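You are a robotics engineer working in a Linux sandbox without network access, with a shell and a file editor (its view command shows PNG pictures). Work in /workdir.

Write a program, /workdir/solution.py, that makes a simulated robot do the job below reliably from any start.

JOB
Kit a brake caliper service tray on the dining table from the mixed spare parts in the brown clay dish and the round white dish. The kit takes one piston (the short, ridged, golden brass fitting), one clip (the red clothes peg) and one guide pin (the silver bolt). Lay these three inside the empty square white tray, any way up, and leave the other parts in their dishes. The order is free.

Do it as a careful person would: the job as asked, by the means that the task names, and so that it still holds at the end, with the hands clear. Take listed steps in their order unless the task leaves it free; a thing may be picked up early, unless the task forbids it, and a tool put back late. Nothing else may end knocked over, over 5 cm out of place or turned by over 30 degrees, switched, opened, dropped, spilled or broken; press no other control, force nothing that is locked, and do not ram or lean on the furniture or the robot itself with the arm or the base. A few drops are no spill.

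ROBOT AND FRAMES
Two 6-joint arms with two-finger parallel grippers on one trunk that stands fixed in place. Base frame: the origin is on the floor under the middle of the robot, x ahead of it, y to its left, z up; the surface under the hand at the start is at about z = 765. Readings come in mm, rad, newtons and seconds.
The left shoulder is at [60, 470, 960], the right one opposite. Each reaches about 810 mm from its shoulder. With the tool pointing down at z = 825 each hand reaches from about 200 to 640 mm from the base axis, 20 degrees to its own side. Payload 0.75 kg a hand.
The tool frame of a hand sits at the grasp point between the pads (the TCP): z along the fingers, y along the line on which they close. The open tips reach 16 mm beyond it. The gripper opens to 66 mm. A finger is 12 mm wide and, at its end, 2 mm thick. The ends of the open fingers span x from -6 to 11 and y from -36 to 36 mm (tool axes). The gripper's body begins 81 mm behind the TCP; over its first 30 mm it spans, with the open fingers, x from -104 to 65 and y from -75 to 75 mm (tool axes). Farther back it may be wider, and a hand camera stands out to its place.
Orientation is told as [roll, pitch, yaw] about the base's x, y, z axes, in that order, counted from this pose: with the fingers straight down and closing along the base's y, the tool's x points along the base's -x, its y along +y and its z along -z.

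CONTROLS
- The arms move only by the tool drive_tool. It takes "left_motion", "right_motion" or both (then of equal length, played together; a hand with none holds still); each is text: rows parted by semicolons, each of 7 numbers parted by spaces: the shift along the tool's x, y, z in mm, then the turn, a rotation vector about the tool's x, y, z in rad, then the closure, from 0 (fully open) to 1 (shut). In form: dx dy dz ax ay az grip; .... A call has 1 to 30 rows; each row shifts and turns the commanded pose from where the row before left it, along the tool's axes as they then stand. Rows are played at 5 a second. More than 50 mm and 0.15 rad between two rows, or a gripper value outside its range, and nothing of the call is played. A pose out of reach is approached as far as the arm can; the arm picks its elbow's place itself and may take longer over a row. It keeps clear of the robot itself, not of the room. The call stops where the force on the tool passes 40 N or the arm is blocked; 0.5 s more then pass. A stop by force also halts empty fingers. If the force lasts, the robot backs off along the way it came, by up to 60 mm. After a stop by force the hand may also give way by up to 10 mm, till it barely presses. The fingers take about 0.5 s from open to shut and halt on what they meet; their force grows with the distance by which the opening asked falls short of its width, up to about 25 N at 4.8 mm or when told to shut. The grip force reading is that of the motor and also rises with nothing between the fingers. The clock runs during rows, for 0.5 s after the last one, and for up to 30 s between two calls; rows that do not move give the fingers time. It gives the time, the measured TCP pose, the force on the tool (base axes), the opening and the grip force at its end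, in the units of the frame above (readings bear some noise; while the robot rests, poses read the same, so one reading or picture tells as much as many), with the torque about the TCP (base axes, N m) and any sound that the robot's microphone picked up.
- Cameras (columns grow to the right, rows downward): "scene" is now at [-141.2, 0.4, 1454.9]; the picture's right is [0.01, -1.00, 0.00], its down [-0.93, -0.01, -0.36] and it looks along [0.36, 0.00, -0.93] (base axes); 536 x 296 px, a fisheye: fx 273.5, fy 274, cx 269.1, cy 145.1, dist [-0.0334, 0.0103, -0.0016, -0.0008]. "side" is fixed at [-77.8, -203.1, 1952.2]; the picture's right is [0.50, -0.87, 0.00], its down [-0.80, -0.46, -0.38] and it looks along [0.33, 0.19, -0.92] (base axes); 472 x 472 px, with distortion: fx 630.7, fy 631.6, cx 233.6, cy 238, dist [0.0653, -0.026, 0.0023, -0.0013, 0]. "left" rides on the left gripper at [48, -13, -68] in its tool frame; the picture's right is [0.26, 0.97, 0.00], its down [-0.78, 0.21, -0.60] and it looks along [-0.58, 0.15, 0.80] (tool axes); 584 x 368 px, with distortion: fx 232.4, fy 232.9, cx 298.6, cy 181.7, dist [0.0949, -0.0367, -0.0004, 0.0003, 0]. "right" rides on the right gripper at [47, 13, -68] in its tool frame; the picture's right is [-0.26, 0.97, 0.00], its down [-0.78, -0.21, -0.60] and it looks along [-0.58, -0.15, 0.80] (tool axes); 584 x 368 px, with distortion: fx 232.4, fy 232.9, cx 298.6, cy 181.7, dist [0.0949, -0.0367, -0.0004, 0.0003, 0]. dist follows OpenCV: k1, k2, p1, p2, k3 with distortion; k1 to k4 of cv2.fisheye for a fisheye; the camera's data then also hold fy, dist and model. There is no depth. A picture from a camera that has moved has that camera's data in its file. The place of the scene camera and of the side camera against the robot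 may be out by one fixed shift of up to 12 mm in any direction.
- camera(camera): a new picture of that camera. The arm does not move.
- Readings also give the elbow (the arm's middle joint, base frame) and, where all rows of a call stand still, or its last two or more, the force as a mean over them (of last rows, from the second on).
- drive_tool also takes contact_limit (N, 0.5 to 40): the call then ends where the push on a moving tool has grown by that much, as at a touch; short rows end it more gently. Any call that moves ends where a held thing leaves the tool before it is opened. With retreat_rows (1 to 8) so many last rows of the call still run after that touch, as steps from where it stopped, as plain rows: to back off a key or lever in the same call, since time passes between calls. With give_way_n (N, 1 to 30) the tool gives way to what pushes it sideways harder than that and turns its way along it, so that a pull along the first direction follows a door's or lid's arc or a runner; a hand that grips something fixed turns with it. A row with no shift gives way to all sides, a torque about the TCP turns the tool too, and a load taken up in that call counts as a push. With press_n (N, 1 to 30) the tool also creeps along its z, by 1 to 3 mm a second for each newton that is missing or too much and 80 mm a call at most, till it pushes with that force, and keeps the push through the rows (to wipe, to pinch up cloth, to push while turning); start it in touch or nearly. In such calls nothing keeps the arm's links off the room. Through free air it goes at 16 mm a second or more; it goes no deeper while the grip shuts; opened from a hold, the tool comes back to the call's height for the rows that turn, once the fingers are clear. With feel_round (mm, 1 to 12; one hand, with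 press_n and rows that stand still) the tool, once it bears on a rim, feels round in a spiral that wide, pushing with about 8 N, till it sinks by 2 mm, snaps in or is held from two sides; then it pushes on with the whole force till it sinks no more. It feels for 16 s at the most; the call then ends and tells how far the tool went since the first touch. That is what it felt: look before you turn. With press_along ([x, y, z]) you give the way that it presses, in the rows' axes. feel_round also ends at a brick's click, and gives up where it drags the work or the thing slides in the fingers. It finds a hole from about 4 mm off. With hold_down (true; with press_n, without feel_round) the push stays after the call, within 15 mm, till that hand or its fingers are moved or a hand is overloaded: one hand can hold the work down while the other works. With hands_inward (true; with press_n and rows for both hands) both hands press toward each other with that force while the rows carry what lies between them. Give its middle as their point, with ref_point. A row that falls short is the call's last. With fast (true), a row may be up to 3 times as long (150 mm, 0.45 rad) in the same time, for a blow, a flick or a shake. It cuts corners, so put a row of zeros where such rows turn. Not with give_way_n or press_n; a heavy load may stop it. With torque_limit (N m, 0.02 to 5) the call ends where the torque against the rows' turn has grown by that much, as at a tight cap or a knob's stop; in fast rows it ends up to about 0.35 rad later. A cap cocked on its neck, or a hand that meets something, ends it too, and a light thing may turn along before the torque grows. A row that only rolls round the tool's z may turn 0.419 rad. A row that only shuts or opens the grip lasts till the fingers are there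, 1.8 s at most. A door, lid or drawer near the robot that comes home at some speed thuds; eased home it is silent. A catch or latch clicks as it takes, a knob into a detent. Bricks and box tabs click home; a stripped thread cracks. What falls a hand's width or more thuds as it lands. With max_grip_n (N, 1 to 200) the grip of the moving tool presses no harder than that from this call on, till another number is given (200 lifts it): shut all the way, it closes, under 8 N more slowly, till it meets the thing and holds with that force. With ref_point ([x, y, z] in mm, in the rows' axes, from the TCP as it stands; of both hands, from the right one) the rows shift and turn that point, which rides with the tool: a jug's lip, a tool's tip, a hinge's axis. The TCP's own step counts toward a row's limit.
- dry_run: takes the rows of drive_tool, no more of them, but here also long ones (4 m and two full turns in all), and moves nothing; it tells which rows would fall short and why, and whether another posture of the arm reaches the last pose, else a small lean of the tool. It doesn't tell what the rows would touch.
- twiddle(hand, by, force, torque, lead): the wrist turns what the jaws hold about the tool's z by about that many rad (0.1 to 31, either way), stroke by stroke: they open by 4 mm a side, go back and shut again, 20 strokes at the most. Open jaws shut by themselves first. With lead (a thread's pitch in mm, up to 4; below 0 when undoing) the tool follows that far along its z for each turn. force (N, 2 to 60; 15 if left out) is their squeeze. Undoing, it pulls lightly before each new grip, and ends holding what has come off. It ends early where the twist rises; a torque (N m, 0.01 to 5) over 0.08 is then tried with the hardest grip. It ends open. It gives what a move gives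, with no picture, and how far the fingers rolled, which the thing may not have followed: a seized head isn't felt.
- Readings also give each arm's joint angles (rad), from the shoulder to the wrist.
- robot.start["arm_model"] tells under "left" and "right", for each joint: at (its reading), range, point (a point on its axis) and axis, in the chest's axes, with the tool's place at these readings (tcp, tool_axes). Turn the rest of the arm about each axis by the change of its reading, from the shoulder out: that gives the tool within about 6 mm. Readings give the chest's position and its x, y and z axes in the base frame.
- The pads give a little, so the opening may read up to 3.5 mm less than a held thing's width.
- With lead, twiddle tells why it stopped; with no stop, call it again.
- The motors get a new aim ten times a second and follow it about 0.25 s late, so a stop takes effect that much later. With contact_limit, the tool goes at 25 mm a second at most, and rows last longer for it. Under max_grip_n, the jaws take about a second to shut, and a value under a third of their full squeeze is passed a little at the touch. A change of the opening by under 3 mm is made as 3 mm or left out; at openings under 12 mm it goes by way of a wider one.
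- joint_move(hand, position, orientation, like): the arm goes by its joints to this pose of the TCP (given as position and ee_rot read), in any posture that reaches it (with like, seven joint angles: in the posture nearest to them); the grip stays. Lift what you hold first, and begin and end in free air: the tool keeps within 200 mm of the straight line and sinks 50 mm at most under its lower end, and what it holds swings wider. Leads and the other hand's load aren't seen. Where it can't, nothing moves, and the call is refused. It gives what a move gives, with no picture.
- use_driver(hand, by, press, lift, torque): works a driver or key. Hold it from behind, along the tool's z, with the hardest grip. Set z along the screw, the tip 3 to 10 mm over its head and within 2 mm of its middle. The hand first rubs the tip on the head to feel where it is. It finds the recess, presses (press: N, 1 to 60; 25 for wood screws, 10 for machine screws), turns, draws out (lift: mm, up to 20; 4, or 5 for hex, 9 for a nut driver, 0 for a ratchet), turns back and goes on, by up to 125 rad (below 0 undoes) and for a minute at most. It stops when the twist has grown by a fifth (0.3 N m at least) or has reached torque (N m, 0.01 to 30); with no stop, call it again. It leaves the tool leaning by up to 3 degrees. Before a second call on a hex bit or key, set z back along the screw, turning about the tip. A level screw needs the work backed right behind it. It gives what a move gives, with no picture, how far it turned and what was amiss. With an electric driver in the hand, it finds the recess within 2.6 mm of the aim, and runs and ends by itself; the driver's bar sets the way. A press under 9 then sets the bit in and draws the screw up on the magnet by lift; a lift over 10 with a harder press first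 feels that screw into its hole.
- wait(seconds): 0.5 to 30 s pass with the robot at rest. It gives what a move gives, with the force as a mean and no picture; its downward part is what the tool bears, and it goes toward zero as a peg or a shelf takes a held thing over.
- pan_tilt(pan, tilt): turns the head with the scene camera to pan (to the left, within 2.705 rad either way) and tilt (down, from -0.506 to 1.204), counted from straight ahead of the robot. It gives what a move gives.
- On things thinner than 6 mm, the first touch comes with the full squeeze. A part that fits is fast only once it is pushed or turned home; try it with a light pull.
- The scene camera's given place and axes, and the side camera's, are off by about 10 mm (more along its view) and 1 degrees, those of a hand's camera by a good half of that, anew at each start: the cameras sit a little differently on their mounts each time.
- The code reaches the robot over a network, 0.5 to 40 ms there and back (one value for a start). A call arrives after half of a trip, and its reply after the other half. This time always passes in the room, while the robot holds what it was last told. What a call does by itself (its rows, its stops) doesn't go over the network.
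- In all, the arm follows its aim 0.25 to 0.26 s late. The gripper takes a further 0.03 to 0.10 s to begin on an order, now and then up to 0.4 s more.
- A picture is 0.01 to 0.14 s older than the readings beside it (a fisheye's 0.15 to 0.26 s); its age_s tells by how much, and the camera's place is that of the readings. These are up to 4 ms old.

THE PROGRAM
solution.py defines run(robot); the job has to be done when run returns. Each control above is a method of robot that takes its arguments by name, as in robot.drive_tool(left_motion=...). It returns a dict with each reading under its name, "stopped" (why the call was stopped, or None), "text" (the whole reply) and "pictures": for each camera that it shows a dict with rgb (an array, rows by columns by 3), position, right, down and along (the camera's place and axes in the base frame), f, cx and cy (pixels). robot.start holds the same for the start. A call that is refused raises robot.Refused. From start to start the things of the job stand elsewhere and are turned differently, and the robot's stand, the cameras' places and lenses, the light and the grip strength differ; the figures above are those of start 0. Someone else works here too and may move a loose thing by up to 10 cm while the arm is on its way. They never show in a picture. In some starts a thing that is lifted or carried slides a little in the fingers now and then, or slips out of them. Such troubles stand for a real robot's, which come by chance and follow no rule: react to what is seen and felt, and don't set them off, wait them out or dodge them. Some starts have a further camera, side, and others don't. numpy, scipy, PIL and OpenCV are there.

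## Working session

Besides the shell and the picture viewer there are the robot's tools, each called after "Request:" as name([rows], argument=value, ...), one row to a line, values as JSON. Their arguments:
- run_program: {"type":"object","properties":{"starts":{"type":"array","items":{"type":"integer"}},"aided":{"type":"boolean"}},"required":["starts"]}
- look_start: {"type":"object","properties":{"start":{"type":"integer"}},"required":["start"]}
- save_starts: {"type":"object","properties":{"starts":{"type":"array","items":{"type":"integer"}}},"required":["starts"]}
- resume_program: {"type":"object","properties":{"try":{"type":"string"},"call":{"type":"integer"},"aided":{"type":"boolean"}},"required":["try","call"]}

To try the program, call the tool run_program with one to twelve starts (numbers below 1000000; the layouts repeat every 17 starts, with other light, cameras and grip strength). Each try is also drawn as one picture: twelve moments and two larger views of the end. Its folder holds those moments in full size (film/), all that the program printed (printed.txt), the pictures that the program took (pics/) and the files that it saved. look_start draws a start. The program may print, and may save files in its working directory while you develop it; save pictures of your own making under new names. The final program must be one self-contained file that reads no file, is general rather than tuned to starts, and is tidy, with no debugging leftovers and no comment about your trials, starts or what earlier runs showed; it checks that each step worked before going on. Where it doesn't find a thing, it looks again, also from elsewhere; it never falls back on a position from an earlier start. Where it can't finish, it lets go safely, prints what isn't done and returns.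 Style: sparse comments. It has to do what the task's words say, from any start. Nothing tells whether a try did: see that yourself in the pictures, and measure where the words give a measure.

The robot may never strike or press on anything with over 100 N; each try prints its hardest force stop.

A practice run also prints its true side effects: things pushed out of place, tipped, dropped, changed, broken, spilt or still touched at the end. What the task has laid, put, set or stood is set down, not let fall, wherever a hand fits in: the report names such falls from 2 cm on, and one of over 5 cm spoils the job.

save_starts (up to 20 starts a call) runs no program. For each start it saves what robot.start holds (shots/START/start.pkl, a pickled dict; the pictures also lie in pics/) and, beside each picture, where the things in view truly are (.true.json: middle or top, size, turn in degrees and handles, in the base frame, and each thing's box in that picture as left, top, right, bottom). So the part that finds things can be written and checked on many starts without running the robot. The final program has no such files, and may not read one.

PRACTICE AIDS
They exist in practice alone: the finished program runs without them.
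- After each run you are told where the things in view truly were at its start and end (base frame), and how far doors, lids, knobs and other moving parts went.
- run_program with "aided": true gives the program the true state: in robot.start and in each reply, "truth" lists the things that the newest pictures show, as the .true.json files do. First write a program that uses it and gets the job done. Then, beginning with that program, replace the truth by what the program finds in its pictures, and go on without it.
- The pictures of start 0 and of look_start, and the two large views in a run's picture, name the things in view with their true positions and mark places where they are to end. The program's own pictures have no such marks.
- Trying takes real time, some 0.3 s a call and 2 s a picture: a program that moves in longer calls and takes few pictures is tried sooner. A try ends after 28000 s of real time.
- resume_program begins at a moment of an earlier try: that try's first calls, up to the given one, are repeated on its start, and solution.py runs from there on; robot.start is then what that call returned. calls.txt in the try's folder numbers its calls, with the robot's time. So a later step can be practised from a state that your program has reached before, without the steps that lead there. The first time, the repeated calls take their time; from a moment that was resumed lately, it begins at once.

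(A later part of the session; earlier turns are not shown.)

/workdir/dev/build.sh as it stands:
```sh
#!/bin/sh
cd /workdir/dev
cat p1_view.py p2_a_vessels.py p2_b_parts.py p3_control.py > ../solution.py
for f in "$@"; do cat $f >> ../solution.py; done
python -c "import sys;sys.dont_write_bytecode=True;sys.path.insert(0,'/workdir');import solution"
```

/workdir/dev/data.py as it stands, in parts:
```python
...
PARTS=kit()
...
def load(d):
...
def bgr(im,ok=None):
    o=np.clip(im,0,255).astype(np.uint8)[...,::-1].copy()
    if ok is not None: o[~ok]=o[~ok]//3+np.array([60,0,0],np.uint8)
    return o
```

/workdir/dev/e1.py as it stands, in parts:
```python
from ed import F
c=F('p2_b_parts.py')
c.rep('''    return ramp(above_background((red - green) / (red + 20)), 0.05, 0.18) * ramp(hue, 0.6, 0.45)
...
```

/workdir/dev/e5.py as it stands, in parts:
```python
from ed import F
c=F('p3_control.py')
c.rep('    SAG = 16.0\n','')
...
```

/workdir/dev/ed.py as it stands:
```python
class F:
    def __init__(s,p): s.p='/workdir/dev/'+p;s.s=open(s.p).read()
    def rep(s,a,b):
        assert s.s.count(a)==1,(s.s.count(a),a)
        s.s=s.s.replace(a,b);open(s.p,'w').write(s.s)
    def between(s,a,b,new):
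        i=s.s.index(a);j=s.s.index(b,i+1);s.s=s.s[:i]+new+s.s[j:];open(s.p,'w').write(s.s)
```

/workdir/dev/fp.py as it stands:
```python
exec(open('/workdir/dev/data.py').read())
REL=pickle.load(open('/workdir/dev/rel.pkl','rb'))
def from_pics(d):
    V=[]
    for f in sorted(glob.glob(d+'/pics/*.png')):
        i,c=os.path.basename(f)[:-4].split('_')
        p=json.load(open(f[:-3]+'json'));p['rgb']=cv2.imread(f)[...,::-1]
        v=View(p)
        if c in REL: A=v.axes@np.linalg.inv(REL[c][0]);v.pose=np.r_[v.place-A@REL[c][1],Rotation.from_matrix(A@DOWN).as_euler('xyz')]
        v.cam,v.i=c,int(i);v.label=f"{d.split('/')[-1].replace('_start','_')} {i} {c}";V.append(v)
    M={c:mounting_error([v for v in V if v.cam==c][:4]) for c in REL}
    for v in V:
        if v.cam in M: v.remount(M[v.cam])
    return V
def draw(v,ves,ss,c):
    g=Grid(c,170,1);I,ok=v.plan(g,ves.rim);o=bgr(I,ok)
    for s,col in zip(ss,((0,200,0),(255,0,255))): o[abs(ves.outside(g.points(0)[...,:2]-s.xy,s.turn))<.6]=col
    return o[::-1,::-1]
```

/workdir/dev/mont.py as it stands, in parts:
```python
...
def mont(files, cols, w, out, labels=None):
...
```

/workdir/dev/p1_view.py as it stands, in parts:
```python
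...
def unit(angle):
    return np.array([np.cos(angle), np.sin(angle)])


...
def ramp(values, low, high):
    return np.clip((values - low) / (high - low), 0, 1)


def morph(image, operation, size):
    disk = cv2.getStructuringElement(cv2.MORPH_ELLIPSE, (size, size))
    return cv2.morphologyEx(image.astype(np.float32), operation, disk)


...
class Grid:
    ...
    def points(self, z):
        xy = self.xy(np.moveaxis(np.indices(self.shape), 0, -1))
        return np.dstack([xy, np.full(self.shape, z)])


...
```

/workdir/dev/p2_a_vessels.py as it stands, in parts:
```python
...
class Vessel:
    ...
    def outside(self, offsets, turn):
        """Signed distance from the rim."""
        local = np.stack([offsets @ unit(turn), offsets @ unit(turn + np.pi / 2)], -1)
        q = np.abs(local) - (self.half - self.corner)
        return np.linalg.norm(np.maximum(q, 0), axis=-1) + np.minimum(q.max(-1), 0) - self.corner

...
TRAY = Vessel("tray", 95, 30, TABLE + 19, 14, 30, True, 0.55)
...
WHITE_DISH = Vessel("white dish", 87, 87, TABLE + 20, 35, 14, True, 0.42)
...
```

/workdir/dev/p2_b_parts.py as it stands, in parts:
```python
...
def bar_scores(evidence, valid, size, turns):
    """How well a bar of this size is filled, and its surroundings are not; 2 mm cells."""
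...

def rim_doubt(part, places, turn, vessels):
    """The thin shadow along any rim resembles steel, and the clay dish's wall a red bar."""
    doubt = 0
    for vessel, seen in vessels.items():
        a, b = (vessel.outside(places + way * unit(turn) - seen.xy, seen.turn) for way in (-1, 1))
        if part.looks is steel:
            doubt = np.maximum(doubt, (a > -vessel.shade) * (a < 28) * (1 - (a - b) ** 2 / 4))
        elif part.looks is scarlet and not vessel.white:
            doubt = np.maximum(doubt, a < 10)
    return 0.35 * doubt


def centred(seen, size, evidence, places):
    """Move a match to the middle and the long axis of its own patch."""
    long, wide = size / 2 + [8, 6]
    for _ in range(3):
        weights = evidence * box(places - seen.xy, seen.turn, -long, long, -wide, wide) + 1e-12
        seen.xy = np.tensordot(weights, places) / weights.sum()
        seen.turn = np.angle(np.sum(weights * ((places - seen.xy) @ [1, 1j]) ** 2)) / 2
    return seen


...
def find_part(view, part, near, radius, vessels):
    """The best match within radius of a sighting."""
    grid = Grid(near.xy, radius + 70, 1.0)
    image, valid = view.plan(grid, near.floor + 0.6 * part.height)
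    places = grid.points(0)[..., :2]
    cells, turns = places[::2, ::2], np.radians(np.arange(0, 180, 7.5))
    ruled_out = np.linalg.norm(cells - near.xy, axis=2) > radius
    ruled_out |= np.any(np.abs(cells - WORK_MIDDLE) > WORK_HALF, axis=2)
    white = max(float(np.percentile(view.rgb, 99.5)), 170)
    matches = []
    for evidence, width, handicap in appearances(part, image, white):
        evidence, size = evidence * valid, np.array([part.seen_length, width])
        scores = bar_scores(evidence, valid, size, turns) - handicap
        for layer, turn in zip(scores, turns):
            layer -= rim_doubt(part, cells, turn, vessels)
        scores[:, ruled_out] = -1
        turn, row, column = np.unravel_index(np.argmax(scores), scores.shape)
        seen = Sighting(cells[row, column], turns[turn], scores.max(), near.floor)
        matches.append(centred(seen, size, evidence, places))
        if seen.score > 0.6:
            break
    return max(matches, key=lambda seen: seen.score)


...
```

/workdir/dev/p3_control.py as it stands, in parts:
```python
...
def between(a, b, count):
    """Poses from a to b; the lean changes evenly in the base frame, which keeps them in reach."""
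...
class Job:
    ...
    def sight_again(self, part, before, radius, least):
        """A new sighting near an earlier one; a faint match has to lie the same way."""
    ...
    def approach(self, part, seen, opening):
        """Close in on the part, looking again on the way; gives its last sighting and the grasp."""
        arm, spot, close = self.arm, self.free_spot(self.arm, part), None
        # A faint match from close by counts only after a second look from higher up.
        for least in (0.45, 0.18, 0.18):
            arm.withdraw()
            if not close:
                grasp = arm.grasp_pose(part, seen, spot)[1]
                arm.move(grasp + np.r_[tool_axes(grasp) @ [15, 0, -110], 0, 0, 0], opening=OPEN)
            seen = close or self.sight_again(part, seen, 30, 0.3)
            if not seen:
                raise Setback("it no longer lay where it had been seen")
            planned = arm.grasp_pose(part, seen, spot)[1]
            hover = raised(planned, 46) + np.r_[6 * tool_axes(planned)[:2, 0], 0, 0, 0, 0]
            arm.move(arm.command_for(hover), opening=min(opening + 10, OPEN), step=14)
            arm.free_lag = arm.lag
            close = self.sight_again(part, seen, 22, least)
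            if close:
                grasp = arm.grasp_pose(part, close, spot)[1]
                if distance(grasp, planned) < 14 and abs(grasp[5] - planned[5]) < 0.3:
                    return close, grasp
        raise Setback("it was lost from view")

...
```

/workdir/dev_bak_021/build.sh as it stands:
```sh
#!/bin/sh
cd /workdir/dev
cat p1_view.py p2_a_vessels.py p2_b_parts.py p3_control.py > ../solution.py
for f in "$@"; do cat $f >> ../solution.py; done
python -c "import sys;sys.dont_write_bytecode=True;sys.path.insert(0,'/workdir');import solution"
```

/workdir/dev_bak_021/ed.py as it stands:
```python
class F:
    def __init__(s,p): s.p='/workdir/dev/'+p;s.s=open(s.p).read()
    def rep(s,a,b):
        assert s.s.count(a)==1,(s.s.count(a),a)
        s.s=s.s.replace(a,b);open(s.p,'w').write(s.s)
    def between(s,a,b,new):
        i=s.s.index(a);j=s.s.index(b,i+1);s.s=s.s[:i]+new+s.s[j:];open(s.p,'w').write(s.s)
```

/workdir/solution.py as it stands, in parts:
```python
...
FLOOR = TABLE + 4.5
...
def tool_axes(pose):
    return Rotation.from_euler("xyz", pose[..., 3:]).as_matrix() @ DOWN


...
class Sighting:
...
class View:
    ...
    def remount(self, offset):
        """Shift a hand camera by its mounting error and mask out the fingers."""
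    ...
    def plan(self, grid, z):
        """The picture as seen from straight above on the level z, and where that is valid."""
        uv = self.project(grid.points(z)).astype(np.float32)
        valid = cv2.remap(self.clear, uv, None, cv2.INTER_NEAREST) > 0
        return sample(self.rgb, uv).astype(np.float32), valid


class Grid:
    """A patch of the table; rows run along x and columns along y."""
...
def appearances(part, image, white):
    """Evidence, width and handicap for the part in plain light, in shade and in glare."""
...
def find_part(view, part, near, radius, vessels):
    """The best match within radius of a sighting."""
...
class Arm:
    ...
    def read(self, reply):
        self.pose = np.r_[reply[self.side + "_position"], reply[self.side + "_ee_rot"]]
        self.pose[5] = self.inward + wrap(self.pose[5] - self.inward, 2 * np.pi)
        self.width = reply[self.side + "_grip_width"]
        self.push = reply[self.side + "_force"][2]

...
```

View /workdir/dev/m.png

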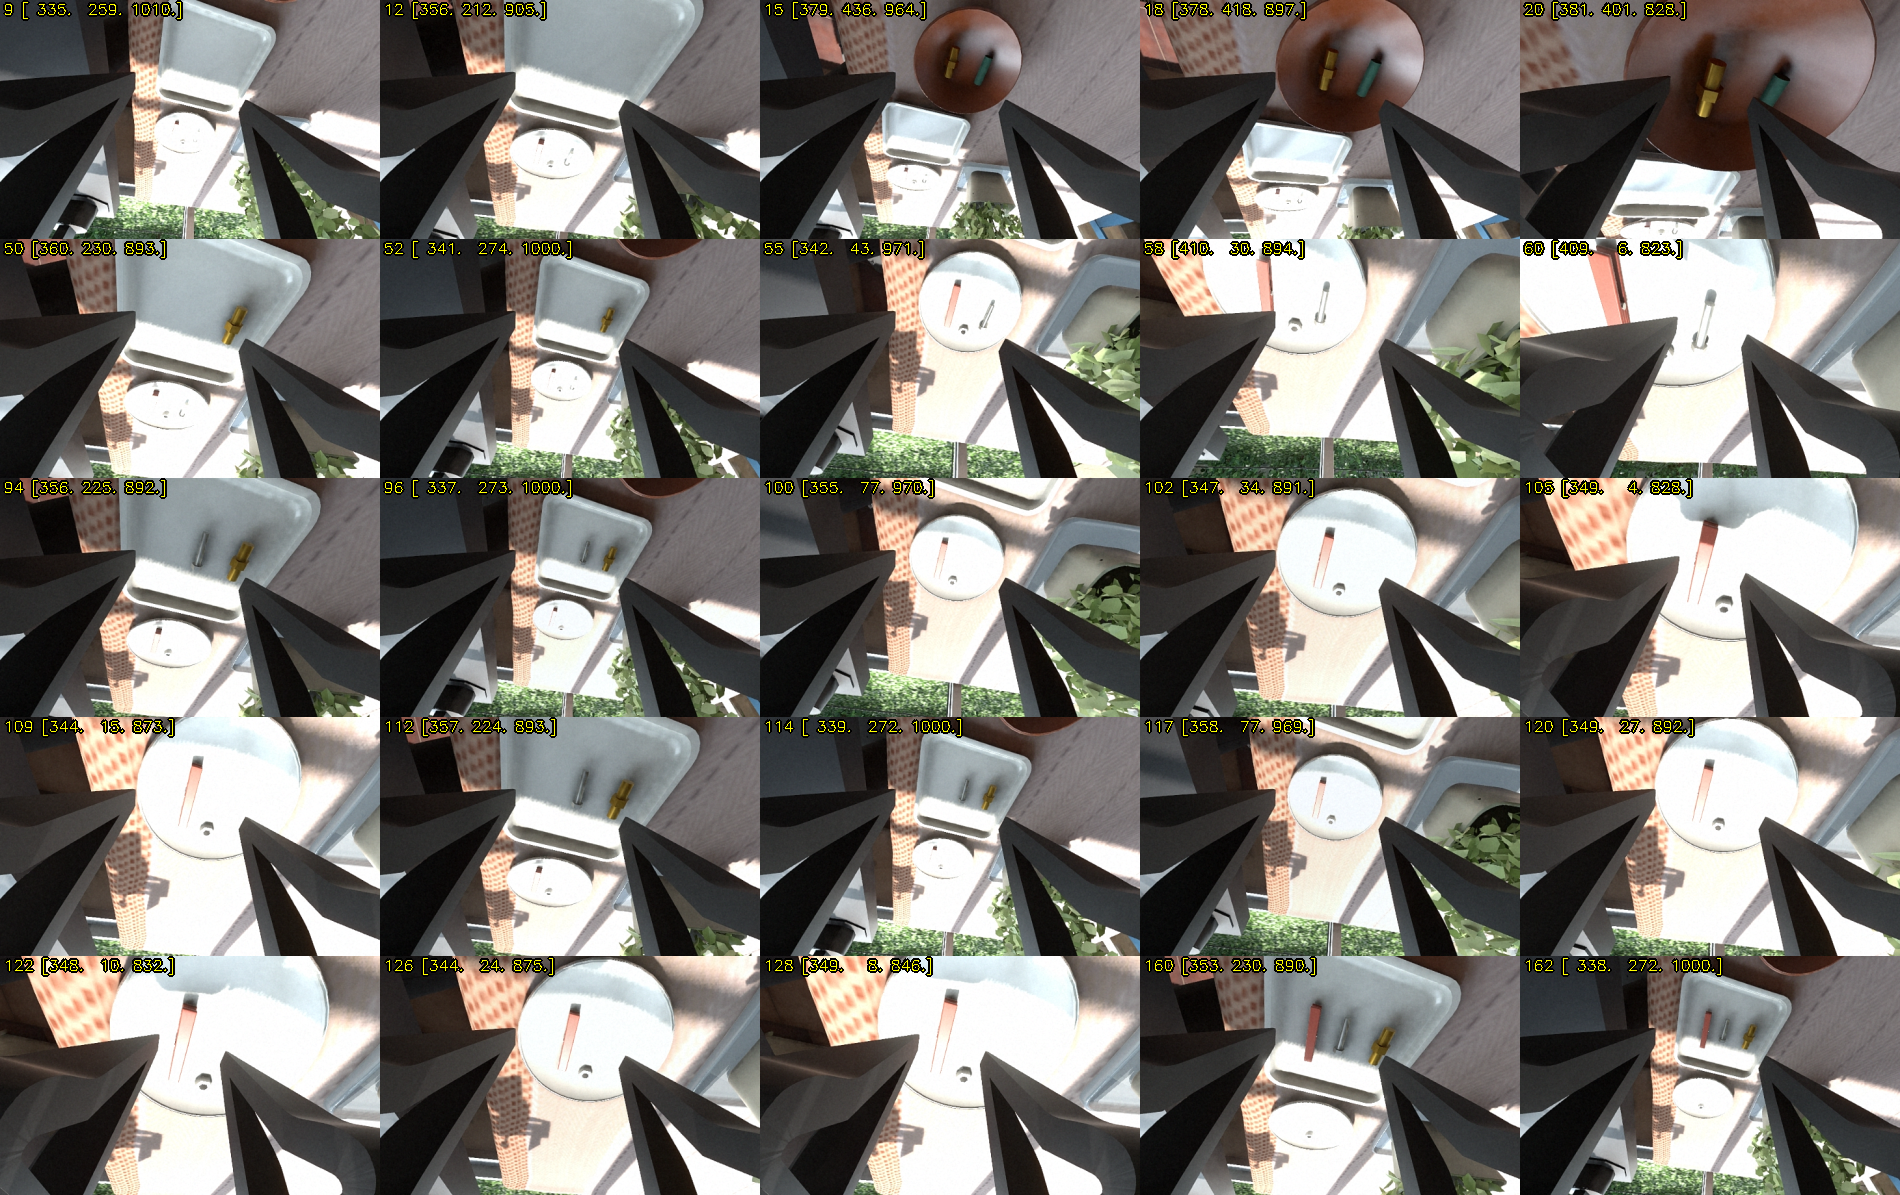

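Request:
run_program(starts=[522,523,524,525,526,31415,27182,161803,141421,999983])

```text
start 522: the program ran to its end; ended at 187 s after 135 calls; force stops 0; side effects: none; picture: runs/026_start522/film.png
truly, at the start (base frame, mm): hose coupling middle [385.0, 204.0, 782.0], turned -90.0 degrees; enamel tray middle [370.0, 4.0, 776.0], turned -90.0 degrees; clothes peg middle [340.0, -196.0, 773.0], turned -90.0 degrees; coach bolt middle [405.0, -196.0, 777.0], turned -90.0 degrees; hex nut middle [373.0, -236.0, 774.0], turned -90.0 degrees; basil plant middle [592.0, -148.0, 943.0], turned -82.0 degrees; saucer dish middle [370.0, -196.0, 777.0], turned -90.0 degrees; clothes peg jaw middle [340.0, -201.0, 781.0], turned to -0.0 degrees (shut 0.0, open 11.0); clay casserole dish middle [410.0, 204.0, 787.0], turned -90.0 degrees; battery cell middle [440.0, 204.0, 778.0], turned -90.0 degrees; plant saucer middle [595.0, -150.0, 774.0], turned -82.0 degrees
truly, at the end (base frame, mm): hose coupling middle [407.0, 7.0, 781.0], turned -91.0 degrees; enamel tray middle [370.0, 5.0, 776.0], turned -89.0 degrees; clothes peg middle [331.0, -10.0, 773.0], turned -90.0 degrees; coach bolt middle [366.0, -10.0, 777.0], turned -90.0 degrees; hex nut middle [373.0, -237.0, 774.0], turned -90.0 degrees; saucer dish middle [370.0, -197.0, 777.0], turned -90.0 degrees; clay casserole dish middle [409.0, 203.0, 787.0], turned -89.0 degrees; battery cell middle [438.0, 204.0, 778.0], turned -89.0 degrees
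truly, parts that move: clothes peg jaw turns from 0 (shut) to 11 (open) degrees: -0 at the start, -0 to -0 on the way, -0 at the end
The piston, the clip and the guide pin lie in the tray.

start 523: the program ran to its end; ended at 188 s after 132 calls; force stops 0; side effects: none; picture: runs/026_start523/film.png
truly, at the start (base frame, mm): hose coupling middle [385.0, 146.0, 782.0], turned -90.0 degrees; enamel tray middle [370.0, -54.0, 776.0], turned -90.0 degrees; clothes peg middle [340.0, -254.0, 773.0], turned -90.0 degrees; coach bolt middle [405.0, -254.0, 777.0], turned -90.0 degrees; clay casserole dish middle [410.0, 146.0, 787.0], turned -90.0 degrees; battery cell middle [440.0, 146.0, 778.0], turned -90.0 degrees; hex nut middle [373.0, -294.0, 774.0], turned -90.0 degrees; clothes peg jaw middle [340.0, -259.0, 781.0], turned to -0.0 degrees (shut 0.0, open 11.0); saucer dish middle [370.0, -254.0, 777.0], turned -90.0 degrees; basil plant middle [592.0, -206.0, 943.0], turned -82.0 degrees; plant saucer middle [595.0, -208.0, 774.0], turned -82.0 degrees
truly, at the end (base frame, mm): hose coupling middle [419.0, -21.0, 781.0], turned -90.0 degrees; enamel tray middle [370.0, -54.0, 776.0], turned -90.0 degrees; clothes peg middle [338.0, -52.0, 773.0], turned -89.0 degrees; coach bolt middle [379.0, -45.0, 777.0], turned -89.0 degrees; hex nut middle [373.0, -294.0, 774.0], turned -90.0 degrees; saucer dish middle [370.0, -255.0, 777.0], turned -90.0 degrees; clay casserole dish middle [408.0, 147.0, 787.0], turned -90.0 degrees; battery cell middle [438.0, 148.0, 778.0], turned -90.0 degrees; basil plant middle [592.0, -206.0, 943.0], turned -82.0 degrees
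truly, parts that move: clothes peg jaw turns from 0 (shut) to 11 (open) degrees: -0 at the start, -0 to -0 on the way, -0 at the end
The piston, the clip and the guide pin lie in the tray.

start 524: the program ran to its end; ended at 168 s after 124 calls; force stops 0; side effects: none; picture: runs/026_start524/film.png
truly, at the start (base frame, mm): hose coupling middle [385.0, 346.0, 782.0], turned -90.0 degrees; enamel tray middle [370.0, 146.0, 776.0], turned -90.0 degrees; clothes peg middle [340.0, -54.0, 773.0], turned -90.0 degrees; coach bolt middle [405.0, -54.0, 777.0], turned -90.0 degrees; clothes peg jaw middle [340.0, -59.0, 781.0], turned to -0.0 degrees (shut 0.0, open 11.0); saucer dish middle [370.0, -54.0, 777.0], turned -90.0 degrees; hex nut middle [373.0, -94.0, 774.0], turned -90.0 degrees; basil plant middle [592.0, -7.0, 943.0], turned -82.0 degrees; clay casserole dish middle [410.0, 346.0, 787.0], turned -90.0 degrees; plant saucer middle [595.0, -9.0, 774.0], turned -82.0 degrees; battery cell middle [440.0, 346.0, 778.0], turned -90.0 degrees
truly, at the end (base frame, mm): hose coupling middle [408.0, 165.0, 781.0], turned -90.0 degrees; enamel tray middle [370.0, 146.0, 776.0], turned -90.0 degrees; clothes peg middle [314.0, 155.0, 773.0], turned -91.0 degrees; coach bolt middle [358.0, 158.0, 777.0], turned -90.0 degrees; clay casserole dish middle [409.0, 346.0, 787.0], turned -90.0 degrees; battery cell middle [439.0, 346.0, 778.0], turned -90.0 degrees; clothes peg jaw middle [314.0, 150.0, 781.0], turned to -0.0 degrees (shut 0.0, open 11.0); hex nut middle [374.0, -94.0, 774.0], turned -90.0 degrees
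truly, parts that move: clothes peg jaw turns from 0 (shut) to 11 (open) degrees: -0 at the start, -0 to -0 on the way, -0 at the end
The piston, the clip and the guide pin lie in the tray.

start 525: the program ran to its end; ended at 185 s after 130 calls; force stops 0; side effects: none; picture: runs/026_start525/film.png
truly, at the start (base frame, mm): hose coupling middle [385.0, 177.0, 782.0], turned -90.0 degrees; enamel tray middle [370.0, -23.0, 776.0], turned -90.0 degrees; clothes peg middle [340.0, -223.0, 773.0], turned -90.0 degrees; coach bolt middle [405.0, -223.0, 777.0], turned -90.0 degrees; basil plant middle [592.0, -176.0, 943.0], turned -82.0 degrees; clothes peg jaw middle [340.0, -228.0, 781.0], turned to -0.0 degrees (shut 0.0, open 11.0); saucer dish middle [370.0, -223.0, 777.0], turned -90.0 degrees; hex nut middle [373.0, -263.0, 774.0], turned -90.0 degrees; plant saucer middle [595.0, -178.0, 774.0], turned -82.0 degrees; clay casserole dish middle [410.0, 177.0, 787.0], turned -90.0 degrees; battery cell middle [440.0, 177.0, 778.0], turned -90.0 degrees
truly, at the end (base frame, mm): hose coupling middle [415.0, -2.0, 781.0], turned -90.0 degrees; enamel tray middle [371.0, -22.0, 776.0], turned -90.0 degrees; clothes peg middle [334.0, -28.0, 773.0], turned -92.0 degrees; coach bolt middle [373.0, -26.0, 777.0], turned -91.0 degrees; hex nut middle [374.0, -263.0, 774.0], turned -90.0 degrees; saucer dish middle [371.0, -223.0, 777.0], turned -90.0 degrees; clay casserole dish middle [408.0, 179.0, 787.0], turned -91.0 degrees; battery cell middle [438.0, 178.0, 778.0], turned -91.0 degrees; basil plant middle [591.0, -176.0, 943.0], turned -83.0 degrees
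truly, parts that move: clothes peg jaw turns from 0 (shut) to 11 (open) degrees: -0 at the start, -0 to -0 on the way, -0 at the end
The piston, the clip and the guide pin lie in the tray.

start 526: the program ran to its end; ended at 190 s after 132 calls; force stops 0; side effects: none; picture: runs/026_start526/film.png
truly, at the start (base frame, mm): hose coupling middle [483.0, 250.0, 782.0], turned -90.0 degrees; enamel tray middle [468.0, 50.0, 776.0], turned -90.0 degrees; clothes peg middle [438.0, -150.0, 773.0], turned -90.0 degrees; coach bolt middle [503.0, -150.0, 777.0], turned -90.0 degrees; clay casserole dish middle [508.0, 250.0, 787.0], turned -90.0 degrees; battery cell middle [538.0, 250.0, 778.0], turned -90.0 degrees; clothes peg jaw middle [438.0, -155.0, 781.0], turned to -0.0 degrees (shut 0.0, open 11.0); saucer dish middle [468.0, -150.0, 777.0], turned -90.0 degrees; hex nut middle [471.0, -190.0, 774.0], turned -90.0 degrees
truly, at the end (base frame, mm): hose coupling middle [508.0, 69.0, 781.0], turned -92.0 degrees; enamel tray middle [468.0, 50.0, 776.0], turned -90.0 degrees; clothes peg middle [415.0, 44.0, 773.0], turned -90.0 degrees; coach bolt middle [457.0, 54.0, 777.0], turned -91.0 degrees; clay casserole dish middle [508.0, 250.0, 787.0], turned -90.0 degrees; hex nut middle [471.0, -190.0, 774.0], turned -90.0 degrees; battery cell middle [538.0, 250.0, 778.0], turned -90.0 degrees; saucer dish middle [469.0, -150.0, 777.0], turned -90.0 degrees
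truly, parts that move: clothes peg jaw turns from 0 (shut) to 11 (open) degrees: -0 at the start, -0 to -0 on the way, -0 at the end
The piston, the clip and the guide pin lie in the tray.

start 31415: the program ran to its end; ended at 186 s after 130 calls; force stops 0; side effects: none; picture: runs/026_start31415/film.png
truly, at the start (base frame, mm): hose coupling middle [483.0, 250.0, 782.0], turned -90.0 degrees; enamel tray middle [468.0, 50.0, 776.0], turned -90.0 degrees; clothes peg middle [438.0, -150.0, 773.0], turned -90.0 degrees; coach bolt middle [503.0, -150.0, 777.0], turned -90.0 degrees; clay casserole dish middle [508.0, 250.0, 787.0], turned -90.0 degrees; clothes peg jaw middle [438.0, -155.0, 781.0], turned to -0.0 degrees (shut 0.0, open 11.0); saucer dish middle [468.0, -150.0, 777.0], turned -90.0 degrees; battery cell middle [538.0, 250.0, 778.0], turned -90.0 degrees; hex nut middle [471.0, -190.0, 774.0], turned -90.0 degrees; basil plant middle [690.0, -103.0, 943.0], turned -82.0 degrees
truly, at the end (base frame, mm): hose coupling middle [512.0, 67.0, 781.0], turned -92.0 degrees; enamel tray middle [468.0, 50.0, 776.0], turned -90.0 degrees; clothes peg middle [427.0, 44.0, 773.0], turned -89.0 degrees; coach bolt middle [466.0, 53.0, 777.0], turned -91.0 degrees; clay casserole dish middle [508.0, 250.0, 787.0], turned -90.0 degrees; hex nut middle [472.0, -190.0, 774.0], turned -90.0 degrees; battery cell middle [538.0, 250.0, 778.0], turned -90.0 degrees; saucer dish middle [468.0, -150.0, 777.0], turned -90.0 degrees
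truly, parts that move: clothes peg jaw turns from 0 (shut) to 11 (open) degrees: -0 at the start, -0 to -0 on the way, -0 at the end
The piston, the clip and the guide pin lie in the tray.

start 27182: the program ran to its end; ended at 182 s after 129 calls; force stops 0; side effects: none; picture: runs/026_start27182/film.png
truly, at the start (base frame, mm): hose coupling middle [483.0, 250.0, 782.0], turned -90.0 degrees; enamel tray middle [468.0, 50.0, 776.0], turned -90.0 degrees; clothes peg middle [438.0, -150.0, 773.0], turned -90.0 degrees; coach bolt middle [503.0, -150.0, 777.0], turned -90.0 degrees; clothes peg jaw middle [438.0, -155.0, 781.0], turned to -0.0 degrees (shut 0.0, open 11.0); saucer dish middle [468.0, -150.0, 777.0], turned -90.0 degrees; hex nut middle [471.0, -190.0, 774.0], turned -90.0 degrees; clay casserole dish middle [508.0, 250.0, 787.0], turned -90.0 degrees; battery cell middle [538.0, 250.0, 778.0], turned -90.0 degrees; basil plant middle [690.0, -103.0, 943.0], turned -82.0 degrees; plant saucer middle [693.0, -105.0, 774.0], turned -82.0 degrees
truly, at the end (base frame, mm): hose coupling middle [510.0, 60.0, 781.0], turned -91.0 degrees; enamel tray middle [468.0, 50.0, 776.0], turned -90.0 degrees; clothes peg middle [423.0, 40.0, 773.0], turned -92.0 degrees; coach bolt middle [463.0, 41.0, 777.0], turned -91.0 degrees; clay casserole dish middle [509.0, 250.0, 787.0], turned -90.0 degrees; hex nut middle [471.0, -190.0, 774.0], turned -90.0 degrees; battery cell middle [539.0, 250.0, 778.0], turned -90.0 degrees; saucer dish middle [468.0, -150.0, 777.0], turned -90.0 degrees
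truly, parts that move: clothes peg jaw turns from 0 (shut) to 11 (open) degrees: -0 at the start, -0 to -0 on the way, -0 at the end
The piston, the clip and the guide pin lie in the tray.

start 161803: the program ran to its end; ended at 168 s after 125 calls; force stops 0; side effects: none; picture: runs/026_start161803/film.png
truly, at the start (base frame, mm): hose coupling middle [385.0, 346.0, 782.0], turned -90.0 degrees; enamel tray middle [370.0, 146.0, 776.0], turned -90.0 degrees; clothes peg middle [340.0, -54.0, 773.0], turned -90.0 degrees; coach bolt middle [405.0, -54.0, 777.0], turned -90.0 degrees; clay casserole dish middle [410.0, 346.0, 787.0], turned -90.0 degrees; battery cell middle [440.0, 346.0, 778.0], turned -90.0 degrees; clothes peg jaw middle [340.0, -59.0, 781.0], turned to -0.0 degrees (shut 0.0, open 11.0); saucer dish middle [370.0, -54.0, 777.0], turned -90.0 degrees; hex nut middle [373.0, -94.0, 774.0], turned -90.0 degrees; basil plant middle [592.0, -7.0, 943.0], turned -82.0 degrees; plant saucer middle [595.0, -9.0, 774.0], turned -82.0 degrees
truly, at the end (base frame, mm): hose coupling middle [410.0, 153.0, 781.0], turned -91.0 degrees; enamel tray middle [370.0, 146.0, 776.0], turned -90.0 degrees; clothes peg middle [329.0, 141.0, 773.0], turned -91.0 degrees; coach bolt middle [369.0, 145.0, 777.0], turned -89.0 degrees; clay casserole dish middle [409.0, 346.0, 787.0], turned -90.0 degrees; battery cell middle [439.0, 346.0, 778.0], turned -90.0 degrees; clothes peg jaw middle [329.0, 136.0, 781.0], turned to -0.0 degrees (shut 0.0, open 11.0); hex nut middle [373.0, -94.0, 774.0], turned -90.0 degrees
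truly, parts that move: clothes peg jaw turns from 0 (shut) to 11 (open) degrees: -0 at the start, -0 to -0 on the way, -0 at the end
The piston, the clip and the guide pin lie in the tray.

start 141421: the program ran to its end; ended at 186 s after 129 calls; force stops 0; side effects: none; picture: runs/026_start141421/film.png
truly, at the start (base frame, mm): hose coupling middle [385.0, 177.0, 782.0], turned -90.0 degrees; enamel tray middle [370.0, -23.0, 776.0], turned -90.0 degrees; clothes peg middle [340.0, -223.0, 773.0], turned -90.0 degrees; coach bolt middle [405.0, -223.0, 777.0], turned -90.0 degrees; clothes peg jaw middle [340.0, -228.0, 781.0], turned to -0.0 degrees (shut 0.0, open 11.0); saucer dish middle [370.0, -223.0, 777.0], turned -90.0 degrees; basil plant middle [592.0, -176.0, 943.0], turned -82.0 degrees; hex nut middle [373.0, -263.0, 774.0], turned -90.0 degrees; clay casserole dish middle [410.0, 177.0, 787.0], turned -90.0 degrees; battery cell middle [440.0, 177.0, 778.0], turned -90.0 degrees; plant saucer middle [595.0, -178.0, 774.0], turned -82.0 degrees
truly, at the end (base frame, mm): hose coupling middle [413.0, -6.0, 781.0], turned -90.0 degrees; enamel tray middle [371.0, -22.0, 776.0], turned -91.0 degrees; clothes peg middle [322.0, -30.0, 773.0], turned -91.0 degrees; coach bolt middle [364.0, -28.0, 777.0], turned -89.0 degrees; hex nut middle [373.0, -264.0, 774.0], turned -89.0 degrees; saucer dish middle [369.0, -224.0, 777.0], turned -89.0 degrees; clay casserole dish middle [409.0, 178.0, 787.0], turned -91.0 degrees; battery cell middle [439.0, 177.0, 778.0], turned -91.0 degrees; basil plant middle [592.0, -175.0, 943.0], turned -81.0 degrees
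truly, parts that move: clothes peg jaw turns from 0 (shut) to 11 (open) degrees: -0 at the start, -0 to -0 on the way, -0 at the end
The piston, the clip and the guide pin lie in the tray.

start 999983: the program ran to its end; ended at 191 s after 134 calls; force stops 0; side effects: none; picture: runs/026_start999983/film.png
truly, at the start (base frame, mm): hose coupling middle [385.0, 212.0, 782.0], turned -90.0 degrees; enamel tray middle [370.0, 12.0, 776.0], turned -90.0 degrees; coach bolt middle [405.0, -188.0, 777.0], turned -90.0 degrees; hex nut middle [373.0, -228.0, 774.0], turned -90.0 degrees; clothes peg jaw middle [340.0, -193.0, 781.0], turned to -0.0 degrees (shut 0.0, open 11.0); saucer dish middle [370.0, -188.0, 777.0], turned -90.0 degrees; basil plant middle [592.0, -141.0, 943.0], turned -82.0 degrees; clay casserole dish middle [410.0, 212.0, 787.0], turned -90.0 degrees; battery cell middle [440.0, 212.0, 778.0], turned -90.0 degrees; plant saucer middle [595.0, -143.0, 774.0], turned -82.0 degrees
truly, at the end (base frame, mm): hose coupling middle [413.0, 27.0, 781.0], turned -90.0 degrees; enamel tray middle [370.0, 13.0, 776.0], turned -90.0 degrees; clothes peg middle [323.0, 7.0, 773.0], turned -89.0 degrees; coach bolt middle [365.0, 6.0, 777.0], turned -90.0 degrees; hex nut middle [374.0, -229.0, 774.0], turned -89.0 degrees; clay casserole dish middle [411.0, 213.0, 787.0], turned -90.0 degrees; saucer dish middle [371.0, -189.0, 777.0], turned -89.0 degrees; battery cell middle [441.0, 213.0, 778.0], turned -90.0 degrees
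truly, parts that move: clothes peg jaw turns from 0 (shut) to 11 (open) degrees: -0 at the start, -0 to -0 on the way, -0 at the end
The piston, the clip and the guide pin lie in the tray.
```

```bash
cd /workdir/dev; cp ../solution.py /workdir/dev/solution_026.txt; cat > v518b.py <<'E'
exec(open('/workdir/dev/fp.py').read())
part=PARTS[2];ims=[];lab=[]
for v in from_pics('/workdir/runs/025_start518'):
    if v.i in (100,102,105,109,117,120,122,126,128):
        if v.i in(105,122,128): v.opening=40;v.remount((v.place-v.given_place)@tool_axes(v.pose))
        s=find_part(v,part,Sighting(np.array([347,0.]),0),30,{});print(v.i,s.xy,round(np.degrees(s.turn)),round(float(s.score),2),np.percentile(v.rgb,99.5))
        I,ok=v.plan(Grid([347,0],70,1),FLOOR+9.6)
        E=[e for e,w,h in appearances(part,I,max(np.percentile(v.rgb,99.5),170).astype(np.float32))]
        ims.append(np.hstack([bgr(I,ok)[::-1,::-1]]+[bgr(np.dstack([e*255]*3),ok)[::-1,::-1] for e in E]));lab.append(str(v.i))
mont(ims,3,600,'m.png',lab)
E
python v518b.py
```

```text
100 [350.4   17.88] 89 0.34 255.0
102 [347.13   2.16] 89 0.7 255.0
105 [344.57   3.92] 88 0.29 255.0
109 [347.13   9.53] 87 0.3 255.0
117 [350.6   11.32] 90 0.68 255.0
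120 [347.65   9.56] 88 0.37 255.0
122 [344.26   8.99] 87 0.21 255.0
126 [346.97   1.55] 88 0.64 255.0
128 [345.62  10.28] 87 0.2 255.0
```

View /workdir/dev/m.png

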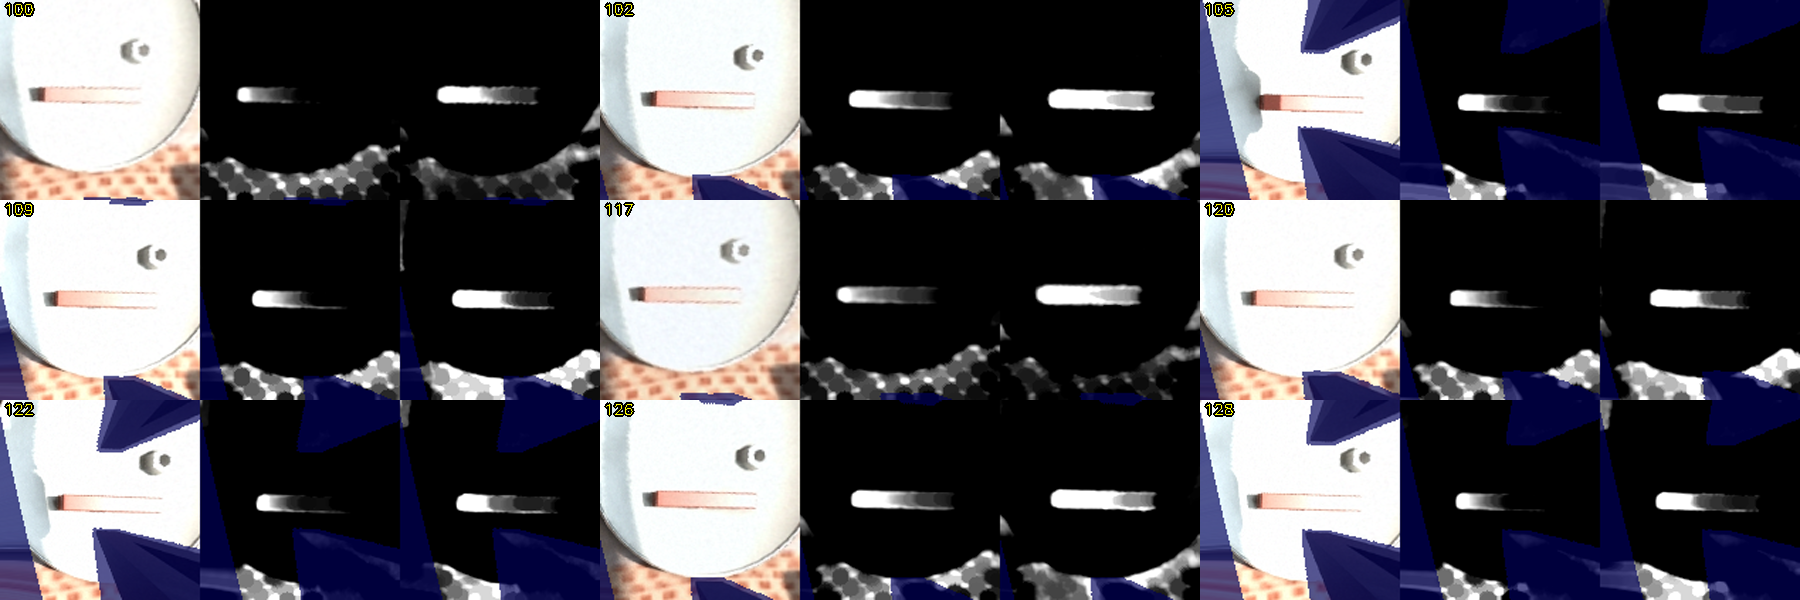

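```bash
cd /workdir/dev; cat > tp7.py <<'E'
exec(open('/workdir/dev/fp.py').read())
from multiprocessing import Pool
cv2.setNumThreads(1)
S=pickle.load(open('pinset2.pkl','rb'));S=[s for k,s in enumerate(S) if s[2]!='tray' or k%3==0];clip=PARTS[2]
for v in from_pics('/workdir/runs/025_start518'):
    if v.i in (100,102,105,109,117,120,122,126,128):
        if v.i in(105,122,128): v.opening=40;v.remount((v.place-v.given_place)@tool_axes(v.pose))
        I,ok=v.plan(Grid([377,0],170,1),FLOOR+9.6)
        S.append((v.label,cv2.imencode('.png',np.dstack([I.round(),ok*255]).astype(np.uint8))[1],'white dish',0,False,255.))
g=Grid([0,0],170,1);places=g.points(0)[...,:2];cells=places[::2,::2];turns=np.radians(np.arange(0,180,7.5))
def one(k):
    label,png,vn,turn,want,white=S[k];X=cv2.imdecode(png,-1);I=X[...,:3].astype(np.float32);ok=X[...,3]>0
    ves=TRAY if vn=='tray' else WHITE_DISH
    A=list(appearances(clip,I,white))[:2]
    A+=[(morph(ramp(A[1][0],.08,.4),cv2.MORPH_CLOSE,15),13,0),(morph(ramp(A[1][0],.03,.25),cv2.MORPH_CLOSE,15),13,0)]
    zone=(abs(cells[...,0]+40)<22)&(abs(cells[...,1])<40) if ves is TRAY else np.linalg.norm(cells-[-30,0],axis=2)<20
    inner=ves.outside(cells,turn)<-20;out=[];p=None
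    SC=[bar_scores(e*ok,ok,np.array([72,w]),turns).max(0)-h for e,w,h in A]
    z=np.where(zone,np.maximum(SC[0],SC[1]),-1)
    if z.max()>.17: p=cells[np.unravel_index(z.argmax(),z.shape)]
    for sc in [np.maximum(SC[0],SC[1])]+SC[2:]:
        sc[np.linalg.norm(cells,axis=2)>125]=-1;t=np.nan
        if p is not None: t=sc[zone].max();sc[np.linalg.norm(cells-p,axis=2)<42]=-1
        out.append((t,sc[inner].max(),sc.max(),*cells[np.unravel_index(sc.argmax(),sc.shape)]))
    return out
R=np.array(Pool(2).map(one,range(len(S))));print(len(S))
for j in range(3):
    r=R[:,j];print('==',j)
    print('true',[(S[i][0][4:].strip(),round(float(r[i,0]),2)) for i in np.argsort(R[:,0,0])[:10]])
    print('in',[(S[i][0][4:].strip(),round(float(r[i,1]),2)) for i in np.argsort(-r[:,1])[:5]])
    print('any',[(S[i][0][4:].strip(),S[i][2][0],round(float(r[i,2]),2),r[i,3:].tolist()) for i in np.argsort(-r[:,2])[:6]])
E
time python tp7.py
```

```text
364
== 0
true [('518 128 left', 0.2), ('518 122 left', 0.21), ('107 49 left', 0.24), ('518 105 left', 0.28), ('518 109 left', 0.3), ('1001 57 right', 0.31), ('113 60 right', 0.31), ('518 100 left', 0.34), ('654321 49 left', 0.36), ('518 120 left', 0.37)]
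in [('800008 122 left', 0.67), ('217 56 right', 0.26), ('216 125 right', 0.26), ('216 49 right', 0.24), ('108 117 right', 0.2)]
any [('800008 122 left', 't', 0.67, [-70.0, -2.0]), ('214 58 right', 'w', 0.61, [-14.0, 98.0]), ('111 96 right', 'w', 0.56, [-6.0, 96.0]), ('111 94 right', 'w', 0.56, [-4.0, 98.0]), ('108 53 right', 'w', 0.53, [86.0, 4.0]), ('214 97 right', 'w', 0.52, [-14.0, 98.0])]
== 1
true [('518 128 left', 0.43), ('518 122 left', 0.45), ('107 49 left', 0.17), ('518 105 left', 0.62), ('518 109 left', 0.58), ('1001 57 right', 0.33), ('113 60 right', 0.33), ('518 100 left', 0.78), ('654321 49 left', 0.28), ('518 120 left', 0.73)]
in [('800008 122 left', 0.66), ('1001 45 left', 0.55), ('216 94 right', 0.51), ('800008 46 left', 0.5), ('209 50 left', 0.49)]
any [('204 60 right', 'w', 0.88, [4.0, 96.0]), ('214 97 right', 'w', 0.83, [-16.0, 98.0]), ('2002 55 right', 'w', 0.77, [48.0, -114.0]), ('900009 59 right', 'w', 0.76, [94.0, -4.0]), ('111 96 right', 'w', 0.76, [94.0, -6.0]), ('204 50 left', 't', 0.75, [18.0, -120.0])]
== 2
true [('518 128 left', 0.64), ('518 122 left', 0.63), ('107 49 left', 0.15), ('518 105 left', 0.81), ('518 109 left', 0.73), ('1001 57 right', 0.34), ('113 60 right', 0.35), ('518 100 left', 0.88), ('654321 49 left', 0.35), ('518 120 left', 0.83)]
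in [('800008 122 left', 0.65), ('1001 45 left', 0.63), ('112 132 right', 0.62), ('216 49 right', 0.61), ('216 94 right', 0.6)]
any [('107 42 left', 't', 0.89, [4.0, -110.0]), ('204 60 right', 'w', 0.84, [4.0, 96.0]), ('214 97 right', 'w', 0.83, [-16.0, 98.0]), ('416 189 left', 'w', 0.82, [-94.0, 4.0]), ('204 62 right', 'w', 0.81, [90.0, 18.0]), ('2002 55 right', 'w', 0.79, [50.0, -114.0])]
real	5m18.322s
user	10m16.642s
sys	0m0.584s
```

```bash
cd /workdir/dev; python - <<'E'
s=open('tp7.py').read()
s=s.replace("    A+=[(morph(ramp(A[1][0],.08,.4),cv2.MORPH_CLOSE,15),13,0),(morph(ramp(A[1][0],.03,.25),cv2.MORPH_CLOSE,15),13,0)]\n","")
s=s.replace("    SC=[bar_scores(e*ok,ok,np.array([72,w]),turns).max(0)-h for e,w,h in A]\n",
"""    SC=[bar_scores(e*ok,ok,np.array([72,w]),turns)-h for e,w,h in A]
    SC.append(SC[1]-np.array([rim_doubt(PARTS[1],cells,t,{ves:Sighting(np.zeros(2),turn)}) for t in turns]));SC=[x.max(0) for x in SC]
""")
s=s.replace("for sc in [np.maximum(SC[0],SC[1])]+SC[2:]:","for sc in SC:").replace("<22)&(abs(cells[...,1])<40)","<34)&(abs(cells[...,1])<40)")
open('tp8.py','w').write(s)
E
time python tp8.py | grep -v ^true
```

```text
364
== 0
in [('800008 122 left', 0.45), ('217 56 right', 0.26), ('216 125 right', 0.26), ('216 49 right', 0.24), ('108 117 right', 0.2)]
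any [('800008 122 left', 't', 0.52, [34.0, 100.0]), ('216 9 left', 't', 0.45, [42.0, 104.0]), ('1001 7 left', 't', 0.42, [-26.0, 102.0]), ('1001 45 left', 't', 0.4, [-26.0, 100.0]), ('114 97 right', 'w', 0.39, [-72.0, 86.0]), ('111 94 right', 'w', 0.37, [-6.0, 98.0])]
== 1
in [('800008 122 left', 0.37), ('217 56 right', 0.2), ('800008 46 left', 0.18), ('216 94 right', 0.17), ('217 92 right', 0.17)]
any [('214 58 right', 'w', 0.61, [-14.0, 98.0]), ('111 96 right', 'w', 0.56, [-6.0, 96.0]), ('111 94 right', 'w', 0.56, [-4.0, 98.0]), ('108 53 right', 'w', 0.53, [86.0, 4.0]), ('214 97 right', 'w', 0.52, [-14.0, 98.0]), ('106 81 left', 'w', 0.51, [90.0, 20.0])]
== 2
in [('800008 122 left', 0.37), ('217 56 right', 0.2), ('800008 46 left', 0.18), ('216 94 right', 0.17), ('217 92 right', 0.17)]
any [('800008 122 left', 't', 0.37, [44.0, 24.0]), ('4004 94 right', 'w', 0.36, [-82.0, 82.0]), ('205 58 right', 'w', 0.31, [32.0, 120.0]), ('2002 96 right', 'w', 0.3, [-76.0, 90.0]), ('518 100 left', 'w', 0.29, [62.0, 102.0]), ('205 95 right', 'w', 0.29, [32.0, 120.0])]
real	3m14.694s
user	6m11.363s
sys	0m0.554s
```

```bash
cd /workdir/dev; python - <<'E'
from ed import F
c=F('p2_b_parts.py')
c.between('def rim_doubt(','def centred(','''def rim_doubt(part, places, turn, vessels, faint):
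    """The strip along any rim resembles steel or a faint part, and the clay wall a red bar."""
    doubt = 0
    for vessel, seen in vessels.items():
        a, b = (vessel.outside(places + way * unit(turn) - seen.xy, seen.turn) for way in (-1, 1))
        if faint or part.looks is steel:
            doubt = np.maximum(doubt, (a > -vessel.shade) * (a < 28) * (1 - (a - b) ** 2 / 4))
        if part.looks is scarlet and not vessel.white:
            doubt = np.maximum(doubt, a < 10)
    return 0.35 * doubt


''')
c.rep('rim_doubt(part, cells, turn, vessels)','rim_doubt(part, cells, turn, vessels, faint=handicap > 0)')
c=F('p3_control.py')
c.rep('self.sight_again(part, seen, 30, 0.3)','self.sight_again(part, seen, 30, min(least + 0.06, 0.3))')
E
sed -n '/def approach/,/lost from view/p' p3_control.py
```

```text
    def approach(self, part, seen, opening):
        """Close in on the part, looking again on the way; gives its last sighting and the grasp."""
        arm, spot, close = self.arm, self.free_spot(self.arm, part), None
        # A faint match from close by counts only after a second look from higher up.
        for least in (0.45, 0.18, 0.18):
            arm.withdraw()
            if not close:
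                grasp = arm.grasp_pose(part, seen, spot)[1]
                arm.move(grasp + np.r_[tool_axes(grasp) @ [15, 0, -110], 0, 0, 0], opening=OPEN)
            seen = close or self.sight_again(part, seen, 30, min(least + 0.06, 0.3))
            if not seen:
                raise Setback("it no longer lay where it had been seen")
            planned = arm.grasp_pose(part, seen, spot)[1]
            hover = raised(planned, 46) + np.r_[6 * tool_axes(planned)[:2, 0], 0, 0, 0, 0]
            arm.move(arm.command_for(hover), opening=min(opening + 10, OPEN), step=14)
            arm.free_lag = arm.lag
            close = self.sight_again(part, seen, 22, least)
            if close:
                grasp = arm.grasp_pose(part, close, spot)[1]
                if distance(grasp, planned) < 14 and abs(grasp[5] - planned[5]) < 0.3:
                    return close, grasp
        raise Setback("it was lost from view")
```

```bash
cd /workdir/dev; python - <<'E'
from ed import F
c=F('p3_control.py')
c.rep('self.sight_again(part, seen, 30, min(least + 0.06, 0.3))','self.sight_again(part, seen, 30, 0.3)')
E
./build.sh; diff solution_026.txt ../solution.py; awk 'length>100' ../solution.py
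```

```text
353,354c353,354
< def rim_doubt(part, places, turn, vessels):
<     """The thin shadow along any rim resembles steel, and the clay dish's wall a red bar."""
---
> def rim_doubt(part, places, turn, vessels, faint):
>     """The strip along any rim resembles steel or a faint part, and the clay wall a red bar."""
358c358
<         if part.looks is steel:
---
>         if faint or part.looks is steel:
360c360
<         elif part.looks is scarlet and not vessel.white:
---
>         if part.looks is scarlet and not vessel.white:
400c400
<             layer -= rim_doubt(part, cells, turn, vessels)
---
>             layer -= rim_doubt(part, cells, turn, vessels, faint=handicap > 0)
```

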